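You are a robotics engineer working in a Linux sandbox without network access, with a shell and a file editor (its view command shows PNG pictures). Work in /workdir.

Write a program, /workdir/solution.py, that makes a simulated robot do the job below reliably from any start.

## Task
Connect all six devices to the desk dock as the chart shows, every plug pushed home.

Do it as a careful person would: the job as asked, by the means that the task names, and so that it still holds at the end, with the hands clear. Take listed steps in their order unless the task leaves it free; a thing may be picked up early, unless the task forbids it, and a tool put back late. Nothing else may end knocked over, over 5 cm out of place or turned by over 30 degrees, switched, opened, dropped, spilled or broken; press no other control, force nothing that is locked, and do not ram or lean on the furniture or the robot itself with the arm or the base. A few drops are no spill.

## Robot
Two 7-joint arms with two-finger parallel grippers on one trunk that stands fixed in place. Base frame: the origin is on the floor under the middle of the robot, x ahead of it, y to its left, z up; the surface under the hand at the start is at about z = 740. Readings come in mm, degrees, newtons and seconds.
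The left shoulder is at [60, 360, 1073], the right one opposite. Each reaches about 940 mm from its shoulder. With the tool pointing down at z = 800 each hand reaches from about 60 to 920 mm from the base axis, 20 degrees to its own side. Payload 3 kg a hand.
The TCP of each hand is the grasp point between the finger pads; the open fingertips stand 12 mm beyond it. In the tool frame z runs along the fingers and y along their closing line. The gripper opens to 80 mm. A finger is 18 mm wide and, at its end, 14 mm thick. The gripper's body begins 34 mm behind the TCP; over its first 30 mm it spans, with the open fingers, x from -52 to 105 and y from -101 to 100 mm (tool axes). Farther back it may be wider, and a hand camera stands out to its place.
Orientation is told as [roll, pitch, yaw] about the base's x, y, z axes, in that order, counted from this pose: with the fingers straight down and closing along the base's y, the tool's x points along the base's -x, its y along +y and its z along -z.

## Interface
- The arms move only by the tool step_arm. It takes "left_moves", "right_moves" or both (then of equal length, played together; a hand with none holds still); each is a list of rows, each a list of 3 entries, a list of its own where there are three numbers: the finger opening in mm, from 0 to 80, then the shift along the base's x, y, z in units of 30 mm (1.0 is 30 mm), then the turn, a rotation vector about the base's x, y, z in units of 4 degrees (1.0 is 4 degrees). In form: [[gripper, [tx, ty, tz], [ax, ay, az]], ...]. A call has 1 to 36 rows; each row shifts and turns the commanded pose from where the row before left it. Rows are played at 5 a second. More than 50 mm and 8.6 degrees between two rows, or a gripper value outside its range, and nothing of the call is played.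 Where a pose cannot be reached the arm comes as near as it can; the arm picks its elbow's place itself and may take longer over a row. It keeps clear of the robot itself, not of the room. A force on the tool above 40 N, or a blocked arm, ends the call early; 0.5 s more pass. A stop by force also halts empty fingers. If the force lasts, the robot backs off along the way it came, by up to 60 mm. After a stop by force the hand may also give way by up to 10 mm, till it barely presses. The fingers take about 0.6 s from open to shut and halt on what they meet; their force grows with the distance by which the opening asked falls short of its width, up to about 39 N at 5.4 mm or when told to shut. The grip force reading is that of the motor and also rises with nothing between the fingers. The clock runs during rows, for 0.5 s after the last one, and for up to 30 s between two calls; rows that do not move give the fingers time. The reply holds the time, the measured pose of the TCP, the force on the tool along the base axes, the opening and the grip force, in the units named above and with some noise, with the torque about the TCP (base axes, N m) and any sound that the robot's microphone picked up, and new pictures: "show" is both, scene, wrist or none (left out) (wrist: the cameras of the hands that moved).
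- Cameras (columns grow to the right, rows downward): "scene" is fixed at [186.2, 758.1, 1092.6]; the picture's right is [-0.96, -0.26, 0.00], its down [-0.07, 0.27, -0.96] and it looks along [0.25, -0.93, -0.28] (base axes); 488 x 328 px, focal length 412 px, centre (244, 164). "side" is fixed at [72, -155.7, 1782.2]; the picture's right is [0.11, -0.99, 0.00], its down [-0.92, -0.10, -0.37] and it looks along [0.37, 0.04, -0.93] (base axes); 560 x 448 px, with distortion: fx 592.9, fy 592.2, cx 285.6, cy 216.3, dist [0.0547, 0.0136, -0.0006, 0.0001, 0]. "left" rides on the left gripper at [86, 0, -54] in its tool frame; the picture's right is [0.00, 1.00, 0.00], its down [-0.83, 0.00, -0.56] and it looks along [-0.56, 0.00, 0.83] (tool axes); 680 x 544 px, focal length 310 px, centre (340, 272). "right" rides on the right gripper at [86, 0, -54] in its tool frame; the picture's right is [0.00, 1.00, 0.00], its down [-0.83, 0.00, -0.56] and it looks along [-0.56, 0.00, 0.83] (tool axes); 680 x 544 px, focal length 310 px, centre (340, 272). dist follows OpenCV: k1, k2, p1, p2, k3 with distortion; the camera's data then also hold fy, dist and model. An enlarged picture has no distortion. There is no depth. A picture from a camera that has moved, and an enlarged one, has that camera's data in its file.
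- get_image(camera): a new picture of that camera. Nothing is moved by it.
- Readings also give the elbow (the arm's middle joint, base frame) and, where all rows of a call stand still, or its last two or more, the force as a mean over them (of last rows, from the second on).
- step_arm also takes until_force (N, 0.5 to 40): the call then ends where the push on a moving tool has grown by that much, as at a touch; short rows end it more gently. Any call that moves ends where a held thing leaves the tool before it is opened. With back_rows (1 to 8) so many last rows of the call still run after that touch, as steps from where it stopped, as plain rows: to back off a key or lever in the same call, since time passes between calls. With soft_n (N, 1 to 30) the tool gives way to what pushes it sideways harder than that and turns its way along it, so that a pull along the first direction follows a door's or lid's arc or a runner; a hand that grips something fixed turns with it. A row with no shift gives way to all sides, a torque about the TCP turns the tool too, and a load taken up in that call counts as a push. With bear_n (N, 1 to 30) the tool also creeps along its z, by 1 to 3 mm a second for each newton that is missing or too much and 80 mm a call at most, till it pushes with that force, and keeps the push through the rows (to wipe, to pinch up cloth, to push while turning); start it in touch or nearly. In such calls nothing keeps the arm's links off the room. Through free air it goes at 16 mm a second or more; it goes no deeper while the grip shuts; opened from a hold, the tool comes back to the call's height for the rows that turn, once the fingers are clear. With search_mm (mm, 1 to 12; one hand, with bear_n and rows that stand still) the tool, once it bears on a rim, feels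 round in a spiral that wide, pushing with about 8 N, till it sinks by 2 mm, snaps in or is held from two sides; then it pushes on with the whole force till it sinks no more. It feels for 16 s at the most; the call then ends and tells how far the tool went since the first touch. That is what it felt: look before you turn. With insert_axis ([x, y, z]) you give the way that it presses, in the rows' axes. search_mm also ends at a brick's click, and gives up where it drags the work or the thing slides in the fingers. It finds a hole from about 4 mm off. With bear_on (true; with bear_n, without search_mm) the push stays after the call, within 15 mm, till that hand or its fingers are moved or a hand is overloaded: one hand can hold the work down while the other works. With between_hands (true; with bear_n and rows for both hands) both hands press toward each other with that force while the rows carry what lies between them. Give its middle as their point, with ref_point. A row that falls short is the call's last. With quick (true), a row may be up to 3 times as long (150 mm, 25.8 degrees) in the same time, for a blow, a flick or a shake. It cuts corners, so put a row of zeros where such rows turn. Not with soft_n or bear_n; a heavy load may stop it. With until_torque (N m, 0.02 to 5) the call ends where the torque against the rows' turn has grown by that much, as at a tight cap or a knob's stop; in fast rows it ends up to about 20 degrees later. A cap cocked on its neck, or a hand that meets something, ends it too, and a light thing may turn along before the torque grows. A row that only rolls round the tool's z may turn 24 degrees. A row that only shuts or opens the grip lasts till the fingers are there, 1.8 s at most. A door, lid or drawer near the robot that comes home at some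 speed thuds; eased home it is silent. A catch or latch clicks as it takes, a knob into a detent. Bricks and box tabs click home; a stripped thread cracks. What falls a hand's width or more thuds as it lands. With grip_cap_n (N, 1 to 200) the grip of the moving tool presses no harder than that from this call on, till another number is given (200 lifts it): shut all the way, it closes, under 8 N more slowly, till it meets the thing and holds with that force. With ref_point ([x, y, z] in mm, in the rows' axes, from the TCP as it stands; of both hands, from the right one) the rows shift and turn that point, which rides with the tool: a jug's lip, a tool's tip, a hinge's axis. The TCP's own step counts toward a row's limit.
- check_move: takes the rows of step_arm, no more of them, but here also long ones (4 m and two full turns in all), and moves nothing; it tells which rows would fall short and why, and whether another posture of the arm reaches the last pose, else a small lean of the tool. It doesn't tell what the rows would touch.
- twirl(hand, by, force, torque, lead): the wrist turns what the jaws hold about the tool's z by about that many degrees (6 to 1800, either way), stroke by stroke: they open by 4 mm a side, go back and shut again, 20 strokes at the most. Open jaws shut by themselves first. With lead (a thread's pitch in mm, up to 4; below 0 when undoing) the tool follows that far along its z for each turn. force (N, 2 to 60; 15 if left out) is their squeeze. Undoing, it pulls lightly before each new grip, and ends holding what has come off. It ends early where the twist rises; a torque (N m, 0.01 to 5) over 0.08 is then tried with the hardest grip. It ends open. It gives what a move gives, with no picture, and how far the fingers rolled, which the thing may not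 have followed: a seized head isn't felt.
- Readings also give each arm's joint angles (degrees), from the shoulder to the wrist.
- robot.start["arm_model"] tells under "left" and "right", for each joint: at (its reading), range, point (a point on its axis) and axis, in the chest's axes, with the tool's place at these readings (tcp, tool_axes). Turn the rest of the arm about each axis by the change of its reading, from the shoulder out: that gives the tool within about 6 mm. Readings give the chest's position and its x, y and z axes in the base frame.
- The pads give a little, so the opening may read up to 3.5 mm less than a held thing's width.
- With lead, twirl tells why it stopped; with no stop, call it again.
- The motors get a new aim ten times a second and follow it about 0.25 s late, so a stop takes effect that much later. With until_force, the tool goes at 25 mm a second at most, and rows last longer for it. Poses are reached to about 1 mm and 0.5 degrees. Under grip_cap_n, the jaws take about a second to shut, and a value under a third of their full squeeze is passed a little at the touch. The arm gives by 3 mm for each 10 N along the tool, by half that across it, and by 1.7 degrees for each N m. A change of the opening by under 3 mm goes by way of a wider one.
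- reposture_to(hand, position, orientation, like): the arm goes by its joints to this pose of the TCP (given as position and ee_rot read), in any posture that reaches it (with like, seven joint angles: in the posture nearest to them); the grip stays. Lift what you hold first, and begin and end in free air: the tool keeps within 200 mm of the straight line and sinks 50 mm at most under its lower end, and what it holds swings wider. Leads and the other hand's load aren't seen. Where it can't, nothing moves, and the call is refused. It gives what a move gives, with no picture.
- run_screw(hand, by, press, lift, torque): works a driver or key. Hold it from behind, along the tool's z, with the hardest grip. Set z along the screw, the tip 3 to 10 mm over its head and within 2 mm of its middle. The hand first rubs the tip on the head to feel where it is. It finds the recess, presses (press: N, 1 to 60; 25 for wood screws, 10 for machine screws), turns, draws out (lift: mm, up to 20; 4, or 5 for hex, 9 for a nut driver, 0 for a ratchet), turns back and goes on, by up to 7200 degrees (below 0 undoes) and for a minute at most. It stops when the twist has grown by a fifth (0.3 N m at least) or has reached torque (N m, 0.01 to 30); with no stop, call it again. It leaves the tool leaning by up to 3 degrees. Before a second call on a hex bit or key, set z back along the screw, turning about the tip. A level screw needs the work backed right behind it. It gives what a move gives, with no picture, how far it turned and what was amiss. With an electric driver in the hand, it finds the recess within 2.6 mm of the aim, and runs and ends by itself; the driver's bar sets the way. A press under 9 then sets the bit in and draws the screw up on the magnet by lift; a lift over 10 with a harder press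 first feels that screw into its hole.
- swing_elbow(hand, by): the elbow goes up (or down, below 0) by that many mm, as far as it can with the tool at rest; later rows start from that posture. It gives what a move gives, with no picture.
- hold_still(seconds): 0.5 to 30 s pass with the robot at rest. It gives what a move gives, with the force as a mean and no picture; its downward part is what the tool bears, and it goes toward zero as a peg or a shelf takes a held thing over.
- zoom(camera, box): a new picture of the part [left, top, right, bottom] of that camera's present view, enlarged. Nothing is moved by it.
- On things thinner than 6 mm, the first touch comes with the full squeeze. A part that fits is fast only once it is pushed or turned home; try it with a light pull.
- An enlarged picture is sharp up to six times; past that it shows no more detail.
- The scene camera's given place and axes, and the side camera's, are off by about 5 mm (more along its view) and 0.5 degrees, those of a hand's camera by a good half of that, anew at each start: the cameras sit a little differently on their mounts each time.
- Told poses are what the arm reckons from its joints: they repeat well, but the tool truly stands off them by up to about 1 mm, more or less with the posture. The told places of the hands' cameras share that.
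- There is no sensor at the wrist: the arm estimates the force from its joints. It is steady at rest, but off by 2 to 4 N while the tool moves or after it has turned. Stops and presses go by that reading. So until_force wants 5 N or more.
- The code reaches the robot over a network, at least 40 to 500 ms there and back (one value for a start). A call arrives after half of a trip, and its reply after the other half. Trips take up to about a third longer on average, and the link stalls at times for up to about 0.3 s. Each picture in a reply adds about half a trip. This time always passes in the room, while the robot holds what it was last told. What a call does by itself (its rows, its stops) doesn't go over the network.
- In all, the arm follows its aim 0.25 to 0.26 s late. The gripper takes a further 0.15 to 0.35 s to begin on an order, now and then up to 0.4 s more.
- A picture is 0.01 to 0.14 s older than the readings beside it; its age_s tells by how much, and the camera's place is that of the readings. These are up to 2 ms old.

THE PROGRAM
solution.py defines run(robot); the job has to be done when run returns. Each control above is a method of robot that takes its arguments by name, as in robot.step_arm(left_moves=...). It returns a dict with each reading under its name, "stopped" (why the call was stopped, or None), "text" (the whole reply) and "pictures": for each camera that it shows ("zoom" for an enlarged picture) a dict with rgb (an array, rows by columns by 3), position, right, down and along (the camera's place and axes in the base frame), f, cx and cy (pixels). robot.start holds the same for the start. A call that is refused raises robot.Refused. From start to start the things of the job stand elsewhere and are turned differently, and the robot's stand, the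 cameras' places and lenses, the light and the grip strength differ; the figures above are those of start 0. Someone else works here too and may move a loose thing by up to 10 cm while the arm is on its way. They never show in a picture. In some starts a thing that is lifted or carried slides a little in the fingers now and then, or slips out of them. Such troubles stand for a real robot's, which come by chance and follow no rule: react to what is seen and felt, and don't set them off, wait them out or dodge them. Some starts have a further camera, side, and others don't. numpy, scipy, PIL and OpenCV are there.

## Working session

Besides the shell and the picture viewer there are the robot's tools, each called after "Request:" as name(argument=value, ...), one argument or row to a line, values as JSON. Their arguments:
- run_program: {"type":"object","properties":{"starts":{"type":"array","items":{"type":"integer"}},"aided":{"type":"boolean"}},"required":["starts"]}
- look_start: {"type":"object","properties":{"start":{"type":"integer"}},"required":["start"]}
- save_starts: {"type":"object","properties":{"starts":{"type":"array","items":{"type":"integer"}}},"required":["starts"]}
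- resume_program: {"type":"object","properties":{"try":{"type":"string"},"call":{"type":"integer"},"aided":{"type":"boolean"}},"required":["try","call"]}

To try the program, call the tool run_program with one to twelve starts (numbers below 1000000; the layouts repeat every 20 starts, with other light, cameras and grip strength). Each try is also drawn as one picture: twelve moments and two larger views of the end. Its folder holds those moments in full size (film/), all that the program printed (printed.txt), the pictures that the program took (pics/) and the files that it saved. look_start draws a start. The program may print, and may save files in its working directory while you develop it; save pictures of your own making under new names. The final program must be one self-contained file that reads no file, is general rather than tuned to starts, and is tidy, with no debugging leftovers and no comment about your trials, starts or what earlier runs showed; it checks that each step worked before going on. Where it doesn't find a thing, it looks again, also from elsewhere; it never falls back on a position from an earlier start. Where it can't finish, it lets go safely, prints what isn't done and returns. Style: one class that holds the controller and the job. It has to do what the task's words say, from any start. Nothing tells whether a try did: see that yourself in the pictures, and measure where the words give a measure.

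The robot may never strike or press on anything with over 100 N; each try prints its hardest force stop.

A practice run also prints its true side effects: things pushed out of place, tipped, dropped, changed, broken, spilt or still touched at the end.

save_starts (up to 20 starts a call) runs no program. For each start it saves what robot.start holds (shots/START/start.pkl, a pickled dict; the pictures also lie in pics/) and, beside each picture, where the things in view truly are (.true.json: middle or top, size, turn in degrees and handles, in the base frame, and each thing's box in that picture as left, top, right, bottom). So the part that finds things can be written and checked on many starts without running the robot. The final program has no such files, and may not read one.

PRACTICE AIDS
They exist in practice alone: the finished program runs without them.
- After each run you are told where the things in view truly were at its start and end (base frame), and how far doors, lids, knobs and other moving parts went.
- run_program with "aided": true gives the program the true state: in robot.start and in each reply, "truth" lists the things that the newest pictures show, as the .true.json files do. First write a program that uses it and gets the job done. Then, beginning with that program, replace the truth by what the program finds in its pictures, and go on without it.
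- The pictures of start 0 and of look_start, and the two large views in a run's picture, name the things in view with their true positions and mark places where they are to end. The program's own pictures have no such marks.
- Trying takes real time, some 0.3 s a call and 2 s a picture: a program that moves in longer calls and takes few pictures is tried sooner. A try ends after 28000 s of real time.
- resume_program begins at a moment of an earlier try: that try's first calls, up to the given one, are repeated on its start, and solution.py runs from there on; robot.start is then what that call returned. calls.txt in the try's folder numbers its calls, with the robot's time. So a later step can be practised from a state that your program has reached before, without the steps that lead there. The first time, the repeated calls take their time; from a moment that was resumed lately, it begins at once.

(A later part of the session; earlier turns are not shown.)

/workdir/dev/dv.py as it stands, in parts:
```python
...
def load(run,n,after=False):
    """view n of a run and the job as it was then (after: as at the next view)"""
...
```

View /workdir/start0/pics/000_side.png

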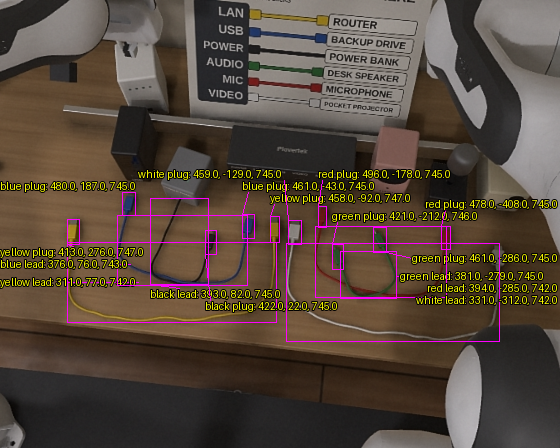

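View /workdir/runs/015_start24/film.png

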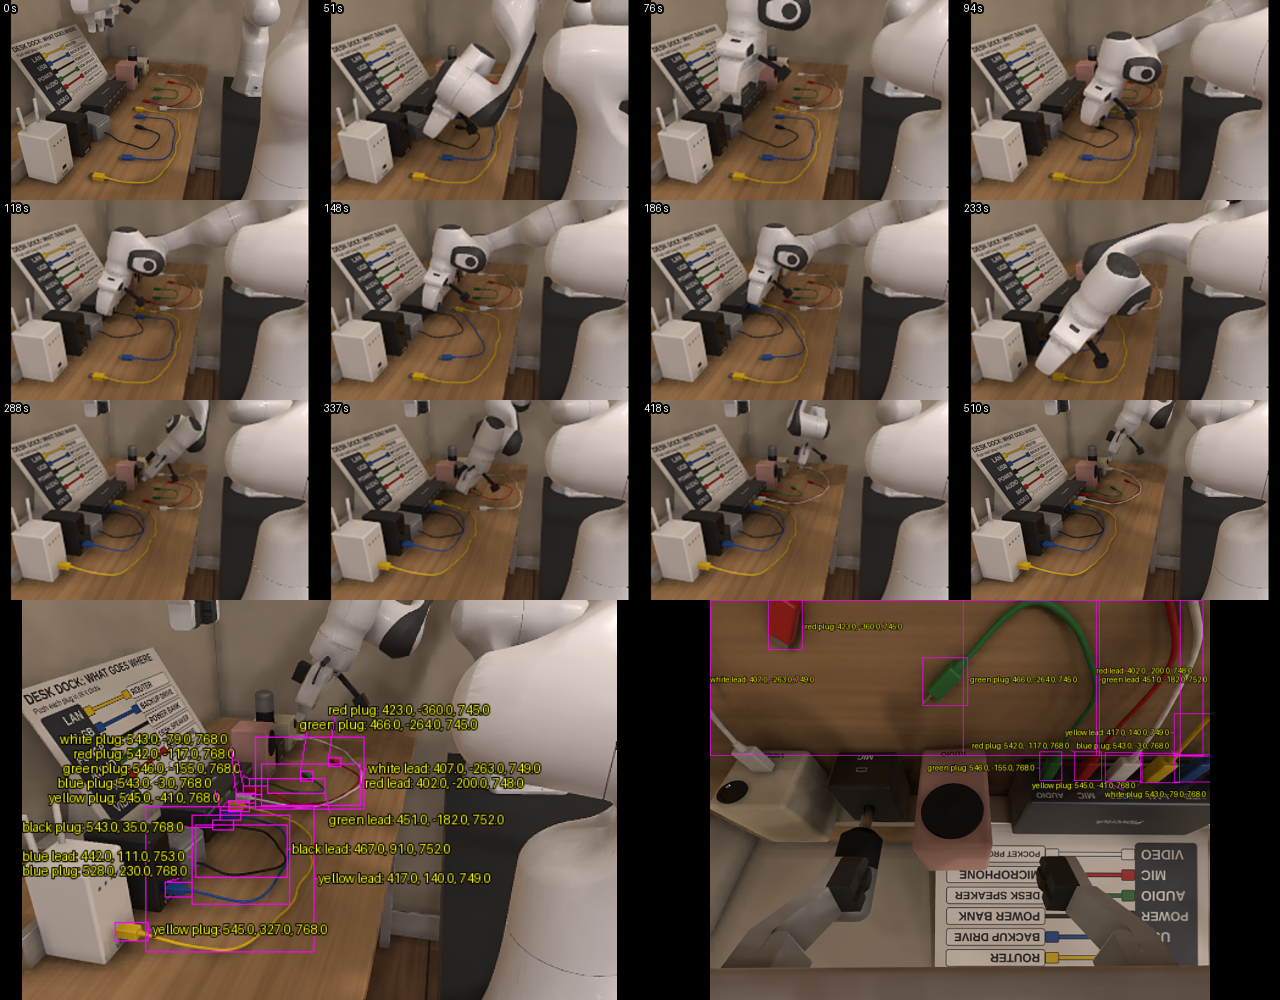

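```bash
cd /workdir; cat dev/top.py; grep -v '^    #' runs/015_start24/log.txt | cut -c1-220 | head -120
```

```text
from dv import *
def topview(J,vs,area=None,cell=1.8):
    pl=level(area or (J.rail-400,J.rail-60,J.middle-520,J.middle+500),3,cell); th=J.standing()
    W=[visible(v,pl,th)*(100/np.linalg.norm(pl-v.eye,axis=-1))**12 for v in vs]
    im=sum(w[...,None]*sample(v.rgb,project(v,pl)).astype(float)*(110/v.rgb.mean()) for v,w in zip(vs,W))/(sum(W)[...,None]+1e-30)
    im=gam(im,.8)[::-1,::-1,::-1].copy()
    for k,p in enumerate(DOCK_PORTS): 
        y=int((pl[0,-1,1]-J.middle-p)/cell); cv2.line(im,(y,0),(y,12),[(0,0,0),(255,100,0),(0,255,255),(255,255,255),(0,0,255),(0,200,0)][k] if k else (128,128,128),3)
    return im
if __name__=='__main__':
    ims=[]
    for s in sys.argv[1:]:
        J=newjob(); D,P=pickle.load(open(f'/workdir/runs/s{s}/all.pkl','rb'))
        for k in D: J.devices[k].pose=D[k]
        J.rail,J.middle=D['dock'][0]+84,D['dock'][1]
        ims.append(topview(J,[J.develop(raw('s'+s,n)) for n in('topl','ovl','topr','ovr')],cell=2.))
    mont(ims,3,'/workdir/v/a.png',1,sys.argv[1:])
VIEW 0 #2 cpu 1
VIEW 1 #3 cpu 1
VIEW 2 #5 cpu 1
VIEW 3 #6 cpu 1
VIEW 4 #8 cpu 2
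VIEW 5 #9 cpu 2
devices [('dock', array([556. , -59.6,  -0.1]), np.float32(0.49), np.float32(0.67)), ('speaker', array([ 541.8, -255.5,    3.4]), np.float32(0.78), np.float32(0.76)), ('projector', array([ 545.4, -451.8,    0.2]), np.flo
  cand black [([439.0, 71.0, -13.0], np.float64(0.51)), ([492.0, -440.0, -31.0], np.float64(0.14)), ([441.0, 67.0, -18.0], np.float64(0.47)), ([647.0, 143.0, 88.0], np.float64(0.07))]
  cand blue [([460.0, 7.0, 8.0], np.float64(0.81)), ([427.0, 236.0, 7.0], np.float64(0.8)), ([458.0, 7.0, 6.0], np.float64(0.54)), ([421.0, 236.0, 18.0], np.float64(0.39)), ([413.0, -11.0, -5.0], np.float64(0.14))]
  cand yellow [([468.0, 324.0, 1.0], np.float64(0.72)), ([478.0, -47.0, 1.0], np.float64(0.66)), ([474.0, -46.0, 4.0], np.float64(0.41)), ([465.0, 322.0, -9.0], np.float64(0.5)), ([361.0, -51.0, -38.0], np.float64(0.15))
  cand white [([485.0, -437.0, 14.0], np.float64(0.69)), ([393.0, -75.0, 13.0], np.float64(0.61)), ([401.0, -72.0, 16.0], np.float64(0.3)), ([393.0, -75.0, 14.0], np.float64(0.62)), ([482.0, -434.0, 34.0], np.float64(0.3
  cand red [([469.0, -124.0, -10.0], np.float64(0.61)), ([413.0, -352.0, -16.0], np.float64(0.67)), ([463.0, -123.0, -12.0], np.float64(0.39)), ([410.0, -348.0, -11.0], np.float64(0.51)), ([369.0, -103.0, 37.0], np.float
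  cand green [([440.0, -161.0, 12.0], np.float64(0.75)), ([459.0, -252.0, 11.0], np.float64(0.77)), ([438.0, -160.0, 15.0], np.float64(0.67)), ([456.0, -253.0, 8.0], np.float64(0.6)), ([459.0, -252.0, 11.0], np.float64(0
travel right [[380.0, -400.0, 1150.0]] lean 0 lack -18.0 ends [30. 30.]
travel left [[477.0, -60.0, 877.0]] lean 6 lack -18.0 ends [30. 30.]
VIEW 6 #12 cpu 29
locate dock [556.  -59.6  -0.1] -> [556.4 -58.8  -0.1] 0.69
push plans dock 564.0 [[564.0, 14.0], [564.0, 32.0], [564.0, 43.0]]
travel left [[531.0, -59.0, 785.0]] lean 14 lack -1.5 ends [30.  11.9]
pushed dock short 6.8 [-1.2, -1.0, 0.1] True
travel left [[478.0, -59.0, 877.0]] lean 6 lack -8.6 ends [20.6 30. ]
VIEW 7 #17 cpu 30
locate dock [557.2 -58.8   0. ] -> [557.6 -59.2   0.2] 0.68
travel left [[437.0, 147.0, 877.0]] lean 6 lack -18.0 ends [30. 30.]
VIEW 8 #19 cpu 30
locate power bank [516.1 146.7 -13.2] -> [515.1 147.7 -15.6] 0.73
push plans power bank 555.2 [[523.711222636368, 14.0], [539.4371851756841, 32.0], [549.9211602018947, 43.0]]
travel left [[478.0, 148.0, 785.0]] lean 32 lack -1.5 ends [30.  12.2]
pushed power bank short 16.8 [-2.4, -0.9, -0.5] False
travel left [[460.0, 148.0, 877.0]] lean 6 lack -1.5 ends [13.3 30. ]
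VIEW 9 #24 cpu 31
locate power bank [538.3 147.7   0. ] -> [539.9 143.3  -6.2] 0.63
travel left [[453.0, 234.0, 933.0]] lean 6 lack -18.0 ends [30. 30.]
VIEW 10 #26 cpu 31
locate drive [531.5 234.3  -2.6] -> [530.5 234.7  -4.3] 0.65
push plans drive 545.2 [[545.1631477150002, 43.0]]
travel left [[500.0, 235.0, 785.0]] lean 43 lack -1.5 ends [30.   8.3]
pushed drive short 3.7 [-0.7, 0.0, -1.3] True
pushed drive short 3.4 [-8.0, 0.7, -0.1] True
pushed drive short 3.1 [-2.3, -1.2, 0.0] True
pushed drive short 3.6 [0.2, 0.2, -1.0] True
travel left [[463.0, 223.0, 933.0]] lean 6 lack -1.5 ends [ 9.2 30. ]
VIEW 11 #34 cpu 31
locate drive [541.6 223.4   0. ] -> [543.2 230.   -0.2] 0.65
travel left [[462.0, 330.0, 947.0]] lean 6 lack -18.0 ends [30. 30.]
VIEW 12 #36 cpu 31
locate router [541.  330.   -4.8] -> [541.  329.4  -4.1] 0.75
push plans router 555.2 [[555.1631477150002, 43.0]]
travel left [[439.0, 170.0, 860.0]] lean 43 lack -18.0 ends [30. 30.]
travel left [[510.0, 329.0, 785.0]] lean 43 lack -1.5 ends [30.  11.5]
pushed router short -1.5 [-11.7, -0.9, -1.0] False
travel left [[478.0, 329.0, 947.0]] lean 6 lack -1.5 ends [11.7 30. ]
VIEW 13 #42 cpu 32
locate router [556.7 329.4   0. ] -> [556.7 326.8   0. ] 0.73
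travel left [[422.0, 75.0, 812.0]] lean 14 lack -18.0 ends [30. 30.]
VIEW 14 #44 cpu 32
  cand black [([444.0, 69.0, -15.0], np.float64(0.67)), ([443.0, 69.0, -14.0], np.float64(0.68)), ([447.0, 68.0, -14.0], np.float64(0.61))]
  cand blue [([462.0, 6.0, 8.0], np.float64(0.87)), ([460.0, 8.0, 11.0], np.float64(0.84)), ([460.0, -14.0, -75.0], np.float64(0.38)), ([439.0, 23.0, 102.0], np.float64(0.36)), ([449.0, 24.0, 104.0], np.float64(0.3))]
  cand yellow [([465.0, -66.0, -104.0], np.float64(0.46)), ([478.0, -47.0, 8.0], np.float64(0.7)), ([476.0, -50.0, -6.0], np.float64(0.59)), ([481.0, -55.0, -45.0], np.float64(0.35)), ([418.0, -57.0, -21.0], np.float64(0
  cand white [([390.0, -84.0, -33.0], np.float64(0.22))]
  cand red [([565.0, 58.0, 102.0], np.float64(0.0)), ([569.0, 10.0, -80.0], np.float64(0.0)), ([547.0, 68.0, -130.0], np.float64(0.01))]
sighted black [439.3  71.1 -13. ] -> [442.7  69.5 -13.5] 0.68
pick black namespace(lean=14, ahead=-20, above=np.float64(9.920845775708967), opening=26, crossed=np.False_)
travel left [[423.0, 74.0, 777.0]] lean 14 lack -10.4 ends [30.  22.4]
gripped -0.5 ahead -20.1 high 0.2 [-1.0, -0.4, 0.5]
travel left [[498.0, 36.0, 796.0]] lean 14 lack -14.1 ends [30.  28.5]
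VIEW 15 #52 cpu 34
port black dock -0.5 0.8 0.99
PROFILE black dock 12.3:1,0,-1 10.1:0,1,0 8.7:1,2,0 7.2:4,0,2 5.6:7,2,2 4.6:9,2,2 3.5:13,2,2 1.0:10,1,2* -0.5:12,3,2 -0.6:18,3,3
INSERT black dock snap True short [-0.6  0.1  0. ] [-18.9, 4.1, 2.3] None
travel left [[445.0, 4.0, 812.0]] lean 14 lack -1.5 ends [12.9 30. ]
VIEW 16 #69 cpu 35
  cand blue [([462.0, 7.0, 8.0], np.float64(0.88)), ([459.0, 7.0, 9.0], np.float64(0.74)), ([463.0, 7.0, 8.0], np.float64(0.87))]
  cand yellow [([479.0, -47.0, 4.0], np.float64(0.72)), ([478.0, -47.0, 4.0], np.float64(0.72)), ([493.0, -52.0, -14.0], np.float64(0.34)), ([450.0, -74.0, -82.0], np.float64(0.14)), ([476.0, -38.0, 32.0], np.float64(0.3
  cand white [([382.0, -68.0, 104.0], np.float64(0.6)), ([402.0, -77.0, 4.0], np.float64(0.61)), ([384.0, -110.0, -96.0], np.float64(0.3)), ([393.0, -78.0, -4.0], np.float64(0.44))]
  cand red [([472.0, -126.0, -10.0], np.float64(0.75)), ([471.0, -127.0, -12.0], np.float64(0.75)), ([471.0, -127.0, -12.0], np.float64(0.75)), ([459.0, -124.0, -13.0], np.float64(0.32)), ([486.0, -138.0, -32.0], np.floa
sighted blue [462.3   6.4   8.5] -> [462.3   7.4   8.5] 0.88
pick blue namespace(lean=14, ahead=-20, above=np.float64(9.920845775708967), opening=30, crossed=np.False_)
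travel left [[443.0, 4.0, 777.0]] lean 14 lack -1.5 ends [30.  12.1]
gripped -1.0 ahead -20.0 high 0.2 [-1.0, -2.0, -0.1]
travel left [[498.0, -3.0, 796.0]] lean 14 lack -5.8 ends [29.  17.8]
VIEW 17 #77 cpu 36
port blue dock 0.2 1.0 0.99
PROFILE blue dock 11.9:-1,-0,-1 10.4:-2,1,-1 8.0:-2,0,-0 6.8:1,-0,-1 5.7:4,0,-1 4.2:6,3,1 3.4:9,3,2 0.7:7,2,2 -1.0:8,2,2* -1.1:14,3,3 -1.2:20,4,4
INSERT blue dock snap True short [-1.2  0.5 -0.2] [-22.7, 2.6, 1.6] None
travel left [[461.0, -48.0, 812.0]] lean 14 lack -1.5 ends [11.2 30. ]
VIEW 18 #94 cpu 37
  cand yellow [([478.0, -48.0, -2.0], np.float64(0.75)), ([478.0, -48.0, -2.0], np.float64(0.74)), ([484.0, -48.0, -4.0], np.float64(0.51)), ([471.0, -29.0, 88.0], np.float64(0.35)), ([459.0, -28.0, 90.0], np.float64(0.2
  cand white [([394.0, -75.0, 14.0], np.float64(0.44))]
  cand red [([472.0, -126.0, -11.0], np.float64(0.72)), ([469.0, -125.0, -10.0], np.float64(0.67)), ([472.0, -126.0, -10.0], np.float64(0.72)), ([462.0, -104.0, 100.0], np.float64(0.3)), ([457.0, -102.0, 66.0], np.float6
  cand green [([442.0, -162.0, 11.0], np.float64(0.67)), ([442.0, -165.0, -10.0], np.float64(0.74)), ([441.0, -184.0, -76.0], np.float64(0.49))]
sighted yellow [478.3 -46.8   4. ] -> [478.2 -48.3  -2.5] 0.75
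pick yellow namespace(lean=14, ahead=-20, above=np.float64(8.420845775708967), opening=30, crossed=np.False_)
travel left [[458.0, -47.0, 777.0]] lean 14 lack -18.0 ends [30. 30.]
gripped -0.8 ahead -20.7 high 0.3 [0.0, 2.5, 0.9]
travel left [[493.0, -41.0, 795.0]] lean 14 lack -5.6 ends [30.  17.6]
VIEW 19 #102 cpu 38
port yellow dock -0.2 1.0 0.99
PROFILE yellow dock 16.0:0,0,0 14.1:-0,1,1 12.6:0,-0,0 10.9:1,-2,1 9.6:4,-2,2 7.2:2,-2,1 6.1:5,-0,1 4.8:7,0,2 2.7:6,0,2 0.8:7,-0,2* 0.4:11,0,3 0.2:18,3,4
INSERT yellow dock snap True short [0.2 0.3 0.3] [-18.7, 4.6, 4.4] None
travel left [[414.0, 234.0, 818.0]] lean 36 lack -1.5 ends [12.7 30. ]
VIEW 20 #120 cpu 39
  cand blue [([429.0, 237.0, 18.0], np.float64(0.87)), ([429.0, 238.0, 18.0], np.float64(0.85)), ([433.0, 238.0, 18.0], np.float64(0.76))]
  cand yellow [([469.0, 317.0, -49.0], np.float64(0.52)), ([470.0, 324.0, -1.0], np.float64(0.69)), ([470.0, 324.0, -1.0], np.float64(0.69)), ([486.0, 336.0, 31.0], np.float64(0.29)), ([470.0, 324.0, -1.0], np.float64(0.
  cand red [([557.0, 185.0, -77.0], np.float64(-0.0)), ([513.0, 172.0, 98.0], np.float64(0.02)), ([513.0, 176.0, 104.0], np.float64(0.03))]
sighted blue [426.9 235.9   7. ] -> [428.5 237.3  17.5] 0.87
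pick blue namespace(lean=36, ahead=-24, above=np.float64(11.098271203131628), opening=30, crossed=np.False_)
travel left [[406.0, 230.0, 779.0]] lean 36 lack -18.0 ends [30. 30.]
gripped -1.0 ahead -24.5 high 0.1 [2.2, 1.0, 0.0]
travel left [[478.0, 230.0, 797.0]] lean 36 lack -18.0 ends [30. 30.]
VIEW 21 #130 cpu 41
port blue drive -0.2 0.8 1.0
PROFILE blue drive 12.0:-1,-0,-1 10.1:-1,-0,1 7.8:-0,-0,1 6.0:3,-1,1 5.4:5,-2,0 3.9:8,1,0 2.1:9,1,-1 0.2:9,0,-0* -1.2:10,-1,-1 -1.4:17,0,-1
INSERT blue drive snap True short [-1.4  0.4 -0.3] [-16.9, 0.8, -1.6] None
travel left [[457.0, 324.0, 818.0]] lean 36 lack -7.9 ends [19.9 30. ]
VIEW 22 #147 cpu 42
  cand yellow [([469.0, 323.0, 0.0], np.float64(0.73)), ([469.0, 323.0, 0.0], np.float64(0.72)), ([485.0, 323.0, -2.0], np.float64(0.45)), ([484.0, 332.0, 22.0], np.float64(0.31)), ([468.0, 326.0, 30.0], np.float64(0.36)
  cand red [([580.0, 245.0, -85.0], np.float64(0.01)), ([585.0, 264.0, 38.0], np.float64(0.02)), ([558.0, 209.0, -14.0], np.float64(0.03)), ([532.0, 299.0, -109.0], np.float64(0.02)), ([531.0, 340.0, 110.0], np.float64(0
sighted yellow [470.1 323.9  -1. ] -> [469.2 323.2   0. ] 0.73
pick yellow namespace(lean=36, ahead=-24, above=np.float64(9.598271203131628), opening=30, crossed=np.False_)
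```

```bash
cd /workdir; grep '^    #' runs/015_start24/log.txt | grep ' r n' | awk '{ $1=$1; print }' | sed -E 's/F\[[^]]*\] //; s/\.[0-9]//g' | awk 'NR<12 || NR%3==0' | cut -c1-170 | head -70; python -c "
import pickle
st=pickle.load(open('/workdir/shots/0/start.pkl','rb'))
for h in ('left','right'):
    m=st['arm_model'][h]; print(m['range']); print(m['axis']); print(m['point']); print(m['at'])
"
```

```text
#1 t1 r n6 p[440, -300, 990] r[0, 19, -0] w80 el[84, -354, 1399] q[4, -10, 3, 140, 3, 70, 6]
#4 t4 r n6 p[620, -300, 1059] r[0, 15, 0] w80 el[208, -348, 1364] q[4, 12, 2, 102, 1, 81, 5]
#7 t6 r n3 p[657, -379, 1060] r[-0, 9, -0] w80 el[222, -364, 1357] q[-1, 15, -1, 98, 0, 76, -2]
#10 t35 r n8 p[380, -399, 1149] r[0, 0, -0] w80 el[-98, -355, 1359] q[-3, -44, -3, 146, -2, 78, -5]
#172 t270 r n8 p[462, -255, 931] r[-0, -6, 0] w80 el[79, -341, 1399] q[3, -11, 12, 156, 1, 29, 14]
#174 t273 r n7 p[440, -169, 860] r[0, -43, -0] w30 el[236, -549, 1273] q[-66, 49, 84, 160, -130, 61, 119]
#175 t275 r n4 p[480, -217, 817] r[-0, -43, 0] w30 el[235, -598, 1212] q[-69, 59, 72, 155, -143, 60, 110] stopped in row 4 (right hand): the arm was blocked (forearm on s
#176 t277 r n7 p[477, -224, 823] r[-0, -41, 1] w80 el[222, -608, 1210] q[-72, 60, 74, 156, -140, 58, 106] stopped in row 2 (right hand): the arm was blocked (forearm on s
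#177 t279 r n7 p[477, -225, 822] r[-0, -41, 1] w80 el[225, -596, 1227] q[-71, 57, 73, 155, -140, 56, 108] stopped in row 2 (right hand): the arm was blocked (forearm on s
#178 t281 r n7 p[463, -256, 931] r[0, -5, 0] w80 el[150, -604, 1271] q[-88, 54, 100, 150, -69, 60, 61] ['the right forearm leant on something, up to 5 N', 'hardest press 
#180 t283 r n7 p[439, -169, 860] r[0, -42, -0] w30 el[236, -549, 1273] q[-66, 49, 84, 160, -130, 61, 118] ['hardest press of base, trunk or arm so far: 44 N']
#181 t285 r n5 p[479, -216, 817] r[-0, -43, 0] w30 el[236, -597, 1213] q[-69, 59, 72, 155, -143, 60, 111] stopped in row 4 (right hand): the arm was blocked; the commande
#184 t290 r n3 p[428, -163, 817] r[0, -36, -10] w44 el[282, -583, 1161] q[-60, 71, 78, 158, -129, 81, 117] ['the right forearm leant on something, up to 11 N', 'hardest p
#188 t296 r n6 p[416, -168, 758] r[0, -35, 13] w26 el[269, -597, 1155] q[-62, 68, 62, 155, -147, 59, 101] ['hardest press of base, trunk or arm so far: 47 N']
#191 t301 r n4 p[487, -154, 798] r[0, -36, -0] w11 el[289, -577, 1156] q[-58, 70, 72, 148, -134, 68, 105] ['hardest press of base, trunk or arm so far: 47 N']
#195 t305 r n2 p[512, -155, 780] r[0, -35, 0] w11 el[298, -573, 1142] q[-56, 72, 69, 143, -136, 66, 103] ['hardest press of base, trunk or arm so far: 47 N']
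#198 t309 r n4 p[517, -155, 780] r[0, -35, 0] w11 el[299, -572, 1141] q[-56, 72, 69, 142, -136, 65, 102] ['hardest press of base, trunk or arm so far: 47 N']
#201 t313 r n4 p[523, -155, 780] r[0, -35, 0] w11 el[300, -571, 1140] q[-55, 72, 68, 141, -135, 64, 102] ['hardest press of base, trunk or arm so far: 47 N']
#204 t317 r n4 p[526, -155, 780] r[0, -35, 0] w11 el[301, -570, 1140] q[-55, 72, 69, 141, -135, 64, 101] ['hardest press of base, trunk or arm so far: 47 N']
#207 t321 r n4 p[530, -154, 780] r[0, -35, 0] w11 el[302, -569, 1139] q[-55, 72, 69, 140, -134, 64, 101] ['hardest press of base, trunk or arm so far: 47 N']
#210 t326 r n4 p[513, -156, 808] r[-0, -36, 0] w16 el[289, -575, 1161] q[-58, 69, 73, 145, -132, 65, 102] ['hardest press of base, trunk or arm so far: 47 N']
#214 t332 r n2 p[451, -122, 770] r[0, -21, -9] w25 el[319, -551, 1129] q[-50, 75, 72, 144, -118, 73, 109] ['hardest press of base, trunk or arm so far: 47 N']
#217 t337 r n5 p[451, -122, 796] r[-0, -22, -9] w11 el[314, -554, 1142] q[-52, 74, 76, 145, -115, 75, 108] ['hardest press of base, trunk or arm so far: 47 N']
#221 t341 r n6 p[526, -117, 779] r[0, -22, -0] w11 el[324, -546, 1121] q[-49, 77, 72, 133, -117, 67, 92] ['hardest press of base, trunk or arm so far: 47 N']
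#224 t345 r n4 p[529, -117, 778] r[-0, -21, 0] w11 el[326, -544, 1122] q[-49, 76, 72, 133, -116, 67, 92] ['hardest press of base, trunk or arm so far: 47 N']
#227 t349 r n4 p[533, -117, 778] r[-0, -21, 0] w11 el[327, -542, 1122] q[-48, 76, 72, 132, -116, 66, 91] ['hardest press of base, trunk or arm so far: 47 N']
#230 t353 r n4 p[538, -117, 778] r[-0, -21, 0] w11 el[328, -541, 1121] q[-48, 77, 72, 131, -115, 66, 90] ['hardest press of base, trunk or arm so far: 47 N']
#233 t357 r n3 p[538, -116, 778] r[-0, -21, 0] w11 el[328, -541, 1122] q[-48, 76, 72, 131, -115, 66, 90] ['hardest press of base, trunk or arm so far: 47 N']
#236 t366 r n8 p[386, -69, 812] r[0, -14, -45] w43 el[165, -243, 1359] q[54, 14, -11, 147, -32, 22, 119] ['hardest press of base, trunk or arm so far: 47 N']
#240 t373 r n6 p[375, -80, 755] r[0, -13, 13] w33 el[179, -168, 1309] q[71, 31, -37, 146, -68, -13, 95] ['hardest press of base, trunk or arm so far: 47 N']
#243 t378 r n6 p[498, -80, 796] r[-0, -14, 0] w19 el[235, -251, 1326] q[34, 24, -5, 137, -39, 8, 67] ['hardest press of base, trunk or arm so far: 47 N']
#247 t382 r n4 p[526, -79, 777] r[-0, -14, -0] w19 el[257, -245, 1306] q[32, 30, -4, 132, -37, 8, 65] ['hardest press of base, trunk or arm so far: 47 N']
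#250 t386 r n4 p[530, -78, 777] r[-0, -14, -0] w19 el[260, -246, 1305] q[31, 30, -3, 131, -37, 8, 64] ['hardest press of base, trunk or arm so far: 47 N']
#253 t390 r n4 p[535, -78, 777] r[-0, -13, -0] w19 el[262, -247, 1303] q[30, 30, -3, 130, -36, 9, 64] ['hardest press of base, trunk or arm so far: 47 N']
#256 t394 r n3 p[537, -78, 777] r[-0, -13, -0] w19 el[263, -247, 1303] q[30, 31, -2, 130, -36, 9, 63] ['hardest press of base, trunk or arm so far: 47 N']
#259 t401 r n14 p[467, -451, 892] r[0, -5, -0] w80 el[119, -374, 1394] q[-11, -4, -2, 157, 3, 21, -15] ['hardest press of base, trunk or arm so far: 47 N']
#263 t406 r n3 p[515, -451, 785] r[-0, -13, 0] w31 el[250, -410, 1334] q[-19, 23, 11, 149, 20, -5, -30] ['hardest press of base, trunk or arm so far: 47 N']
#268 t412 r n3 p[466, -439, 777] r[0, -14, 6] w33 el[243, -441, 1331] q[-38, 25, 35, 152, 59, -13, -73] ['hardest press of base, trunk or arm so far: 47 N']
#271 t416 r n2 p[465, -439, 755] r[0, -14, 5] w19 el[259, -473, 1306] q[-43, 32, 39, 150, 58, -19, -75] ['hardest press of base, trunk or arm so far: 47 N']
#274 t420 r n2 p[487, -452, 770] r[0, -14, 0] w19 el[259, -430, 1322] q[-30, 27, 27, 147, 63, -11, -70] ['hardest press of base, trunk or arm so far: 47 N']
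#278 t424 r n4 p[516, -451, 777] r[-0, -13, 0] w19 el[265, -384, 1326] q[-10, 25, 8, 143, 59, -3, -63] ['hardest press of base, trunk or arm so far: 47 N']
#281 t428 r n4 p[520, -451, 777] r[-0, -13, 0] w19 el[266, -380, 1325] q[-8, 25, 6, 143, 58, -2, -61] ['hardest press of base, trunk or arm so far: 47 N']
#284 t433 r n4 p[525, -451, 777] r[-0, -13, 0] w19 el[268, -377, 1324] q[-6, 25, 4, 142, 57, -2, -60] ['hardest press of base, trunk or arm so far: 47 N']
#287 t437 r n4 p[527, -451, 778] r[-0, -13, 0] w19 el[269, -374, 1324] q[-5, 25, 2, 142, 56, -1, -59] ['hardest press of base, trunk or arm so far: 47 N']
#290 t442 r n4 p[522, -450, 811] r[-0, -14, -0] w25 el[238, -362, 1347] q[2, 18, -5, 146, 50, 3, -53] ['hardest press of base, trunk or arm so far: 47 N']
#295 t449 r n7 p[463, -257, 930] r[-0, -5, -0] w80 el[147, -593, 1285] q[91, -50, -80, 150, -67, 58, 61] stopped in row 1 (right hand): the arm was blocked; the commanded
#299 t454 r n4 p[484, -221, 814] r[-0, -42, 1] w30 el[235, -597, 1214] q[111, -59, -109, 154, -143, 59, 110] stopped in row 4 (right hand): the arm was blocked (forearm o
#303 t460 r n7 p[439, -170, 859] r[0, -43, -0] w30 el[235, -549, 1274] q[114, -49, -96, 160, -130, 61, 119] ['hardest press of base, trunk or arm so far: 47 N']
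#306 t466 r n6 p[480, -240, 824] r[-0, -37, 1] w79 el[215, -591, 1244] q[107, -53, -106, 154, -134, 51, 106] stopped in row 2 (right hand): the arm was blocked (forearm o
#310 t472 r n5 p[482, -220, 814] r[-0, -43, 0] w29 el[236, -597, 1213] q[111, -59, -109, 155, -144, 59, 110] stopped in row 4 (right hand): the arm was blocked (forearm o
#313 t478 r n4 p[462, -256, 931] r[0, -6, 0] w80 el[145, -591, 1287] q[91, -50, -80, 151, -66, 57, 60] ['hardest press of base, trunk or arm so far: 48 N']
#317 t486 r n7 p[492, -221, 811] r[0, -43, 1] w80 el[237, -599, 1207] q[112, -60, -110, 153, -145, 58, 109] stopped in row 2 (right hand): the arm was blocked (forearm on
#320 t491 r n6 p[462, -255, 931] r[0, -5, 0] w80 el[148, -595, 1282] q[92, -51, -80, 150, -67, 58, 61] ['hardest press of base, trunk or arm so far: 149 N']
#324 t497 r n7 p[481, -229, 820] r[-0, -39, 1] w80 el[225, -595, 1229] q[109, -56, -107, 154, -138, 55, 108] stopped in row 2 (right hand): the arm was blocked (forearm o
#328 t503 r n5 p[483, -221, 815] r[-0, -43, 1] w29 el[232, -610, 1195] q[110, -63, -108, 155, -144, 62, 107] stopped in row 4 (right hand): the arm was blocked (forearm o
#331 t508 r n7 p[473, -231, 859] r[-0, -29, 0] w80 el[195, -593, 1258] q[102, -52, -97, 155, -115, 49, 94] stopped in row 4 (right hand): the arm was blocked; the command
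[[-164.0, 164.0], [-99.0, 99.0], [-164.0, 164.0], [6.0, 174.0], [-164.0, 164.0], [-33.0, 179.0], [-209.0, 119.0]]
[[0.0, 0.0, -1.0], [0.2765, 0.961, 0.0], [0.0011, -0.0003, -1.0], [0.3499, 0.9368, 0.0001], [-0.8468, 0.3163, 0.4278], [0.3504, 0.9366, 0.0012], [-0.0006, -0.001, 1.0]]
[[60.0, 360.0, 0.0], [60.0, 360.0, 0.0], [59.7, 360.1, 316.0], [136.9, 331.2, 316.1], [495.2, 197.4, 226.4], [495.2, 197.4, 226.4], [577.6, 166.7, 119.4]]
[16.05, -0.06, 4.43, 115.39, -0.07, 64.66, 20.52]
[[-164.0, 164.0], [-99.0, 99.0], [-164.0, 164.0], [6.0, 174.0], [-164.0, 164.0], [-33.0, 179.0], [-209.0, 119.0]]
[[0.0, 0.0, 1.0], [0.0696, 0.9976, 0.0], [-0.0834, 0.0058, 0.9965], [0.057, 0.9984, -0.0011], [0.8735, -0.0504, -0.4841], [0.0576, 0.9983, -0.0001], [-0.0001, -0.0001, -1.0]]
[[60.0, -360.0, 0.0], [60.0, -360.0, 0.0], [33.7, -358.2, 314.9], [115.7, -362.8, 321.8], [491.1, -384.4, 208.1], [491.1, -384.4, 208.1], [578.9, -389.5, 101.1]]
[-3.99, -4.79, 0.73, 123.75, 0.06, 61.05, -3.3]
```

```bash
cd /workdir; grep '^    #' runs/015_start24/log.txt | grep ' l n' | awk '{ $1=$1; print }' | sed -E 's/F\[[^]]*\] //; s/\.[0-9]//g' | awk 'NR<30 || NR%9==0' | cut -c1-130 | head -50
```

```text
#1 t1 l n6 p[439, 229, 990] r[-0, 19, -0] w80 el[96, 349, 1397] q[16, -8, 1, 138, 6, 69, 13]
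#4 t4 l n6 p[620, 230, 1060] r[0, 15, 0] w80 el[214, 326, 1359] q[13, 14, -1, 99, 3, 82, 11]
#7 t6 l n3 p[658, 260, 1059] r[0, 10, 0] w80 el[227, 331, 1352] q[11, 17, -2, 96, 2, 77, 8]
#11 t38 l n11 p[477, -60, 877] r[0, -5, -0] w80 el[206, 231, 1335] q[38, 22, 7, 121, -13, 33, 55]
#13 t40 l n4 p[531, -58, 784] r[-0, -14, 0] w62 el[248, 185, 1275] q[44, 37, -2, 114, -24, 19, 64]
#14 t43 l n21 p[545, -59, 783] r[-0, -13, 0] w62 el[255, 185, 1268] q[42, 39, -2, 112, -23, 20, 62] stopped in row 13 (left hand):
#15 t45 l n3 p[521, -58, 785] r[-0, -13, 0] w62 el[243, 184, 1278] q[45, 36, -3, 116, -24, 19, 65]
#16 t46 l n4 p[477, -58, 877] r[0, -6, -0] w80 el[205, 232, 1336] q[39, 22, 7, 122, -13, 33, 56]
#18 t48 l n6 p[437, 146, 877] r[-0, -6, -0] w80 el[137, 317, 1387] q[26, 1, 3, 154, -8, 20, 37]
#20 t51 l n5 p[478, 147, 784] r[-0, -31, 0] w25 el[131, 83, 1230] q[90, 54, -63, 148, -43, -33, 94]
#21 t55 l n17 p[524, 147, 785] r[-0, -31, 0] w25 el[180, 116, 1254] q[78, 47, -55, 143, -38, -27, 81]
#22 t56 l n3 p[500, 148, 784] r[-0, -31, 0] w25 el[161, 107, 1254] q[83, 47, -56, 147, -34, -28, 81]
#23 t58 l n5 p[459, 147, 877] r[0, -6, 0] w79 el[149, 311, 1383] q[32, 4, -4, 150, -8, 21, 35]
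#25 t59 l n4 p[453, 234, 933] r[0, -6, 0] w79 el[81, 365, 1399] q[27, -12, -9, 157, -8, 29, 24]
#27 t64 l n7 p[499, 235, 785] r[0, -43, -0] w9 el[44, 44, 1153] q[-74, -68, 119, 143, 154, 28, -77]
#28 t67 l n13 p[526, 234, 784] r[0, -42, -0] w9 el[69, 42, 1149] q[-78, -69, 119, 139, 151, 28, -76] stopped in row 13 (left hand)
#29 t69 l n6 p[527, 231, 784] r[0, -42, -0] w9 el[68, 43, 1150] q[-78, -69, 119, 139, 150, 28, -76] stopped in row 5 (left hand): 
#30 t70 l n6 p[527, 229, 785] r[0, -43, 0] w9 el[66, 42, 1148] q[-78, -69, 119, 138, 151, 28, -76] stopped in row 6 (left hand): t
#31 t72 l n5 p[527, 224, 785] r[0, -42, -0] w9 el[65, 43, 1150] q[-78, -69, 119, 138, 150, 27, -75] stopped in row 5 (left hand): 
#32 t73 l n3 p[502, 224, 785] r[0, -42, -0] w9 el[42, 44, 1153] q[-74, -68, 119, 142, 152, 27, -75]
#33 t75 l n7 p[462, 223, 933] r[-0, -6, 0] w80 el[21, 162, 1330] q[-55, -38, 79, 150, 54, 46, -18]
#35 t77 l n4 p[462, 330, 947] r[0, -6, -0] w80 el[44, 178, 1344] q[-60, -37, 69, 154, 50, 46, -31]
#37 t80 l n7 p[439, 170, 860] r[-0, -43, 0] w32 el[-42, 89, 1225] q[-54, -56, 111, 149, 140, 14, -62]
#38 t81 l n6 p[509, 329, 785] r[-0, -43, 0] w32 el[74, 35, 1103] q[-79, -78, 117, 149, 154, 46, -78]
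#39 t85 l n14 p[542, 329, 785] r[0, -42, -0] w32 el[100, 37, 1095] q[-84, -80, 116, 144, 151, 45, -76]
#40 t86 l n3 p[520, 328, 785] r[0, -42, -0] w32 el[81, 35, 1099] q[-81, -79, 117, 148, 153, 45, -77]
#41 t88 l n7 p[478, 330, 946] r[0, -6, 0] w80 el[62, 80, 1242] q[-74, -61, 79, 149, 70, 66, -43]
#43 t91 l n8 p[421, 75, 813] r[0, -13, -12] w44 el[-59, 73, 1175] q[-53, -67, 107, 143, 96, 50, -29]
#45 t94 l n2 p[423, 74, 777] r[0, -14, -13] w26 el[-48, 63, 1155] q[-56, -69, 112, 140, 102, 47, -32]
#53 t104 l n6 p[523, 35, 777] r[0, -13, -0] w11 el[33, 38, 1120] q[-71, -76, 111, 122, 92, 51, -12]
#62 t116 l n4 p[536, 35, 777] r[-0, -14, 0] w11 el[44, 37, 1118] q[-74, -76, 111, 120, 91, 51, -12] ['heard: snap']
#72 t130 l n6 p[442, 3, 755] r[0, -13, 8] w29 el[-34, 51, 1119] q[-60, -75, 114, 127, 91, 48, 5]
#82 t144 l n4 p[530, -3, 778] r[0, -13, -0] w15 el[40, 37, 1115] q[-73, -77, 111, 116, 88, 52, -6]
#91 t157 l n2 p[538, -3, 778] r[0, -13, -0] w21 el[48, 36, 1114] q[-74, -77, 111, 114, 88, 52, -6]
#101 t171 l n2 p[494, -40, 770] r[0, -13, -0] w15 el[11, 40, 1114] q[-68, -77, 113, 116, 87, 50, 0]
#111 t184 l n4 p[531, -41, 776] r[-0, -13, 0] w15 el[44, 36, 1110] q[-74, -78, 112, 111, 86, 52, -1]
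#121 t199 l n3 p[406, 228, 777] r[0, -35, 17] w30 el[-87, 71, 1111] q[-51, -75, 124, 154, 126, 26, -17]
#131 t211 l n6 p[502, 230, 780] r[-0, -35, 0] w15 el[-1, 39, 1074] q[-66, -83, 116, 145, 137, 42, -50]
#140 t223 l n4 p[516, 229, 779] r[0, -35, -0] w15 el[21, 36, 1087] q[-70, -81, 116, 142, 135, 40, -52] ['heard: snap']
#150 t238 l n6 p[446, 323, 756] r[0, -35, 0] w30 el[10, 37, 1078] q[-69, -81, 123, 156, 153, 48, -67]
#160 t250 l n4 p[523, 326, 777] r[0, -35, 0] w15 el[88, 35, 1093] q[-82, -80, 115, 146, 142, 48, -69]
#169 t263 l n2 p[533, 326, 777] r[0, -35, -0] w21 el[97, 36, 1091] q[-83, -80, 115, 145, 141, 49, -68]
```

```bash
cd /workdir/dev; python - <<'E'
import pickle,numpy as np
np.set_printoptions(suppress=True,precision=0,linewidth=200)
for s in range(20,40):
    D,P=pickle.load(open(f'/workdir/runs/s{s}/all.pkl','rb'))
    d=D['dock']
    pl=P if isinstance(P,list) else P
    try: o=' '.join(f"{c[:3]}({p[0]:.0f},{p[1]-d[1]:.0f},{p[2]:.0f})" for c,p,*_ in pl)
    except Exception as e: o=str(P)[:300]
    print(s,d,o)
E
cat e9.py | head -40; cat lib.py | head -60
```

```text
20 [ 555. -110.    0.] bla(433,130,-7) blu(492,296,-2) blu(473,66,-4) yel(423,387,6) yel(469,19,5) whi(463,-393,-2) whi(471,-18,-2) red(492,-298,-4) red(508,-71,-7) gre(429,-98,22) gre(469,-170,32)
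21 [556. -60.   0.] bla(426,95,-6) blu(495,329,6) blu(524,99,5) yel(454,27,2) yel(431,397,2) whi(483,-383,8) whi(423,-14,10) red(464,-331,-16) red(527,-111,-16) gre(488,-141,6) gre(501,-233,5)
22 [658.  38.  -0.] bla(563,162,-20) blu(514,64,-12) blu(554,294,-10) yel(559,396,2) yel(584,28,2) whi(483,2,12) whi(568,-360,14) red(601,-53,4) red(603,-284,-4) gre(541,-158,4) gre(531,-82,-10)
23 [ 595. -114.   -0.] bla(548,93,5) blu(552,292,0) blu(553,63,2) yel(496,378,-0) yel(486,7,-4) whi(551,-388,0) whi(553,-14,-2) red(513,-280,-6) red(531,-51,-4) gre(538,-192,-12) gre(558,-102,-15)
24 [557. -60.   0.] bla(440,130,-13) blu(461,66,8) blu(427,295,6) yel(469,384,0) yel(478,13,1) whi(486,-377,14) whi(394,-14,14) red(416,-290,-12) red(470,-67,-14) gre(460,-192,11) gre(441,-101,10)
25 [606. -60.   0.] bla(548,92,-2) blu(462,220,-14) blu(410,-0,-10) yel(552,372,-3) yel(538,1,-6) whi(636,-416,9) whi(565,-47,10) red(484,-46,5) red(507,-270,8) gre(501,-206,-10) gre(512,-110,-8)
26 [550.  -7.   3.] bla(469,105,2) blu(511,63,16) blu(442,284,18) yel(491,8,2) yel(482,377,-2) whi(473,-411,-8) whi(512,-39,-6) red(437,-77,-2) red(461,-303,-2) gre(434,-207,-16) gre(459,-118,-15)
27 [545.  -6.  -5.] bla(498,87,4) blu(500,54,-1) blu(499,285,1) yel(351,0,-16) yel(454,357,-16) whi(469,-401,6) whi(438,-28,5) red(465,-306,-12) red(495,-75,-6) gre(456,-207,5) gre(447,-115,6)
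28 [557. -12.   0.] bla(478,111,-5) blu(460,78,4) blu(448,310,2) yel(429,6,6) yel(385,374,7) whi(486,-393,-5) whi(511,-22,-5) red(502,-289,-4) red(494,-62,-4) gre(467,-199,16) gre(469,-132,-0)
29 [539. -62.   2.] bla(438,97,-2) blu(422,46,-16) blu(479,271,-14) yel(433,373,-1) yel(433,6,1) whi(417,-384,-14) whi(501,-17,-8) red(470,-267,14) red(431,-39,14) gre(459,-178,-5) gre(467,-86,-5)
30 [657. -58.   0.] bla(538,116,-21) blu(552,71,0) blu(547,303,2) yel(480,371,15) yel(593,20,16) whi(543,-408,-2) whi(563,-33,-3) red(556,-296,-21) red(627,-76,-21) gre(583,-136,15) gre(611,-224,16)
31 [551. -70.   0.] bla(443,115,-9) blu(490,66,-2) blu(489,298,0) yel(485,406,-2) yel(491,37,0) whi(459,-415,-6) whi(507,-45,-9) red(424,-30,11) red(479,-252,20) gre(493,-178,-4) gre(499,-87,-5)
32 [544. -58.   3.] bla(469,94,-2) blu(500,54,-1) blu(501,286,-1) yel(390,22,-14) yel(464,386,-14) whi(462,-405,6) whi(428,-33,4) red(524,-301,-0) red(502,-76,-6) gre(471,-216,-4) gre(483,-135,-10)
33 [ 643. -103.    3.] bla(587,95,-5) blu(574,286,-2) blu(566,54,-4) yel(532,379,3) yel(568,9,4) whi(594,-403,2) whi(593,-28,1) red(500,-60,14) red(575,-275,18) gre(533,-217,-30) gre(579,-137,-30)
34 [598.  33.  -3.] bla(467,114,164) blu(523,66,5) blu(500,298,8) yel(429,17,-12) yel(534,371,-16) whi(549,-14,3) whi(553,-385,-1) red(512,-49,4) red(530,-271,5) gre(542,-213,-7) gre(550,-121,-7)
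35 [ 646. -154.    4.] bla(547,85,-173) blu(601,283,-0) blu(602,54,2) yel(600,384,-5) yel(602,13,-4) whi(593,-20,0) whi(584,-395,-2) red(587,-58,-2) red(595,-289,0) gre(591,-149,-12) gre(575,-239,-8)
36 [ 657. -110.    0.] bla(559,117,-14) blu(628,108,2) blu(619,339,2) yel(502,371,-3) yel(510,2,2) whi(597,-392,2) whi(590,-16,2) red(563,-52,-5) red(561,-282,0) gre(601,-124,-4) gre(597,-215,1)
37 [549. -52.   0.] bla(495,95,0) blu(488,286,6) blu(512,56,5) yel(482,390,2) yel(495,20,0) whi(500,-409,-1) whi(496,-35,0) red(539,-297,5) red(521,-67,2) gre(436,-211,-14) gre(460,-119,-12)
38 [599.  -4.   1.] bla(552,85,-0) blu(488,48,6) blu(455,275,8) yel(516,368,12) yel(559,-3,8) whi(498,-356,15) whi(394,-9,8) red(503,-294,-12) red(554,-68,-8) gre(523,-216,16) gre(496,-128,15)
39 [607. -60.   0.] bla(523,121,-15) blu(482,273,-3) blu(487,49,0) yel(570,389,-2) yel(578,20,2) whi(553,-390,-0) whi(541,-16,-2) red(527,-263,16) red(475,-39,8) gre(474,-85,32) gre(525,-161,34)
def run(robot):
    c = Ctl(robot); c.quiet = 1
    def carry(h, face, yaw, back, top, d, turn):
        P = np.array([face[0], face[1], 740 + top - 20.]) + hd(yaw) * back; R = rpy(0, 0, yaw)
        c.go(h, P + Z * 110, R, 80, still=1); c.go(h, P + Z * 40, R, still=1); c.zoom_at(h, 'over' + h, P + Z * 20, 2)
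        c.go(h, P, R, step=8, still=2); print('down', c.last['stopped'], c.last[h + '_wrist_force'])
        c.go(h, P, R, 0, still=5); print('grip', c.last[h + '_gripper_width'], c.last[h + '_grasp_force'], c.last[h + '_wrist_force'])
        c.go(h, P + Z * 70, R, step=15, still=4); print('up', c.last[h + '_mean force'], c.last[h + '_wrist_torque'], c.last[h + '_gripper_width'])
        c.shot('scene', 'held' + h)
        R = rpy(0, 0, yaw + turn); P = P + d
        c.go(h, P + Z * 70, R, step=20); c.go(h, P + Z * 8, R, step=15)
        c.go(h, P - Z * .5, R, step=3, still=3); print('set', c.last[h + '_mean force'], c.extra())
        c.go(h, P, R, 80, still=4); c.go(h, P + Z * 120, R)
    carry('left', [551.96, 318], -4.76, 35, 132, [-10, 80, 0], 35)
    carry('right', [530, -460], 3, 45, 78, [10, -60, 0], -3)
    h = 'left'; R = rpy(0, -25, 0)
    c.go(h, [450, 120, 950], R, 0); c.go(h, [465, 120, 775], R, still=1)
    for k in range(9):
        shift(c, h, [10, 0, 0], 4, still=2); print(c.pose(h)[0], c.last[h + '_mean force'], c.extra())
        if c.last[h + '_mean force'][0] < -12: break
    shift(c, h, [-30, 0, 0], 10); c.go(h, [450, 120, 950], R); c.go(h, [550, 250, 1040], rpy(0, 20, 0), 80); c.shot(h, 'end')
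import numpy as np, pickle, cv2
from scipy.spatial.transform import Rotation as Rot
R0 = np.diag([-1., 1., -1.])
def rpy(r, p, y):
    return Rot.from_euler('xyz', [r, p, y], degrees=True).as_matrix() @ R0
class Ctl:
    def __init__(s, robot):
        s.r = robot; s.last = robot.start; s.n = 0
        s.grip = {h: min(80., s.last[h + '_gripper_width']) for h in ('left', 'right')}
        s.log = []
    def pose(s, h):
        return np.array(s.last[h + '_position']), rpy(*s.last[h + '_ee_rot'])
    def rows(s, h, p, R, n, g):
        p0, Ra = s.pose(h)
        dp = (np.array(p) - p0) / n / 30; dr = Rot.from_matrix(R @ Ra.T).as_rotvec(degrees=True) / n / 4
        return [[float(g), dp.tolist(), dr.tolist()] for _ in range(n)]
    def move(s, tg, step=40., rstep=7., still=0, **kw):
        n = 1
        for h, (p, R, g) in tg.items():
            p0, Ra = s.pose(h)
            n = max(n, int(np.ceil(np.linalg.norm(np.array(p) - p0) / step)), int(np.ceil(np.degrees(Rot.from_matrix(R @ Ra.T).magnitude()) / rstep)))
        a = {}
        for h, (p, R, g) in tg.items():
            if g is not None: s.grip[h] = g
            a[h + '_moves'] = s.rows(h, p, R, n, s.grip[h]) + [[float(s.grip[h]), [0, 0, 0], [0, 0, 0]]] * still
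        s.last = s.r.step_arm(**a, **kw)
        for h, (p, R, g) in tg.items():
            p1, R1 = s.pose(h)
            if not getattr(s,'quiet',0) or np.linalg.norm(p1 - p) > 4: print('move', h, np.round(p, 1), 'got', p1, s.last[h + '_ee_rot'], 'F', s.last[h + '_wrist_force'], 'w', s.last[h + '_gripper_width'], 't', s.last['time'], s.last['stopped'], 'q', s.last[h + '_joint angles'])
            if s.extra(): print("   ", s.extra())
        return s.last
    def go(s, h, p, R, g=None, **kw):
        return s.move({h: (p, R, g)}, **kw)
    def shot(s, cam, name, box=None):
        r = s.r.get_image(camera=cam) if box is None else s.r.zoom(camera=cam, box=[int(b) for b in box])
        pic = list(r['pictures'].values())[0]
        d = dict(pic); d['name'] = name; d['cam'] = cam; d['box'] = box
        if cam in ('left', 'right'):
            d['tcp'], d['R'] = s.pose(cam); d['w'] = s.last[cam + '_gripper_width']
        d['truth'] = r.get('truth')
        pickle.dump(d, open(f'x_{name}.pkl', 'wb'))
        if False: print({k: v for k, v in r.items() if k != 'pictures' and k != 'truth'}, {k: (v if k != 'rgb' else v.shape) for k, v in pic.items()})
        s.n += 1
        return d
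    def cam(s, h):
        p, R = s.pose(h)
        A = np.array([[0, 1, 0], [-.8268, 0, -.5625], [-.5625, 0, .8268]]) @ R.T
        return p + R @ np.array([86., 0, -54]), A
    def zoom_at(s, h, name, P, k):
        c, A = s.cam(h); q = A @ (np.array(P, float) - c)
        u, v = 340 + 309.6 * q[0] / q[2], 272 + 309.6 * q[1] / q[2]
        w, hh = int(round(680 / k / 5)) * 5, int(round(680 / k / 5)) * 4
        l = int(np.clip(u - w / 2, 0, 680 - w)); t = int(np.clip(v - hh / 2, 0, 544 - hh))
        return s.shot(h, name, [l, t, l + w, t + hh])
    def fine(s, h, p, R, n=4, tol=.2):
        for k in range(n):
            p0, Ra = s.pose(h)
            if np.linalg.norm(p0 - p) < tol and np.degrees(Rot.from_matrix(R @ Ra.T).magnitude()) < .3: break
            s.go(h, p, R, still=1)
    def extra(s):
```

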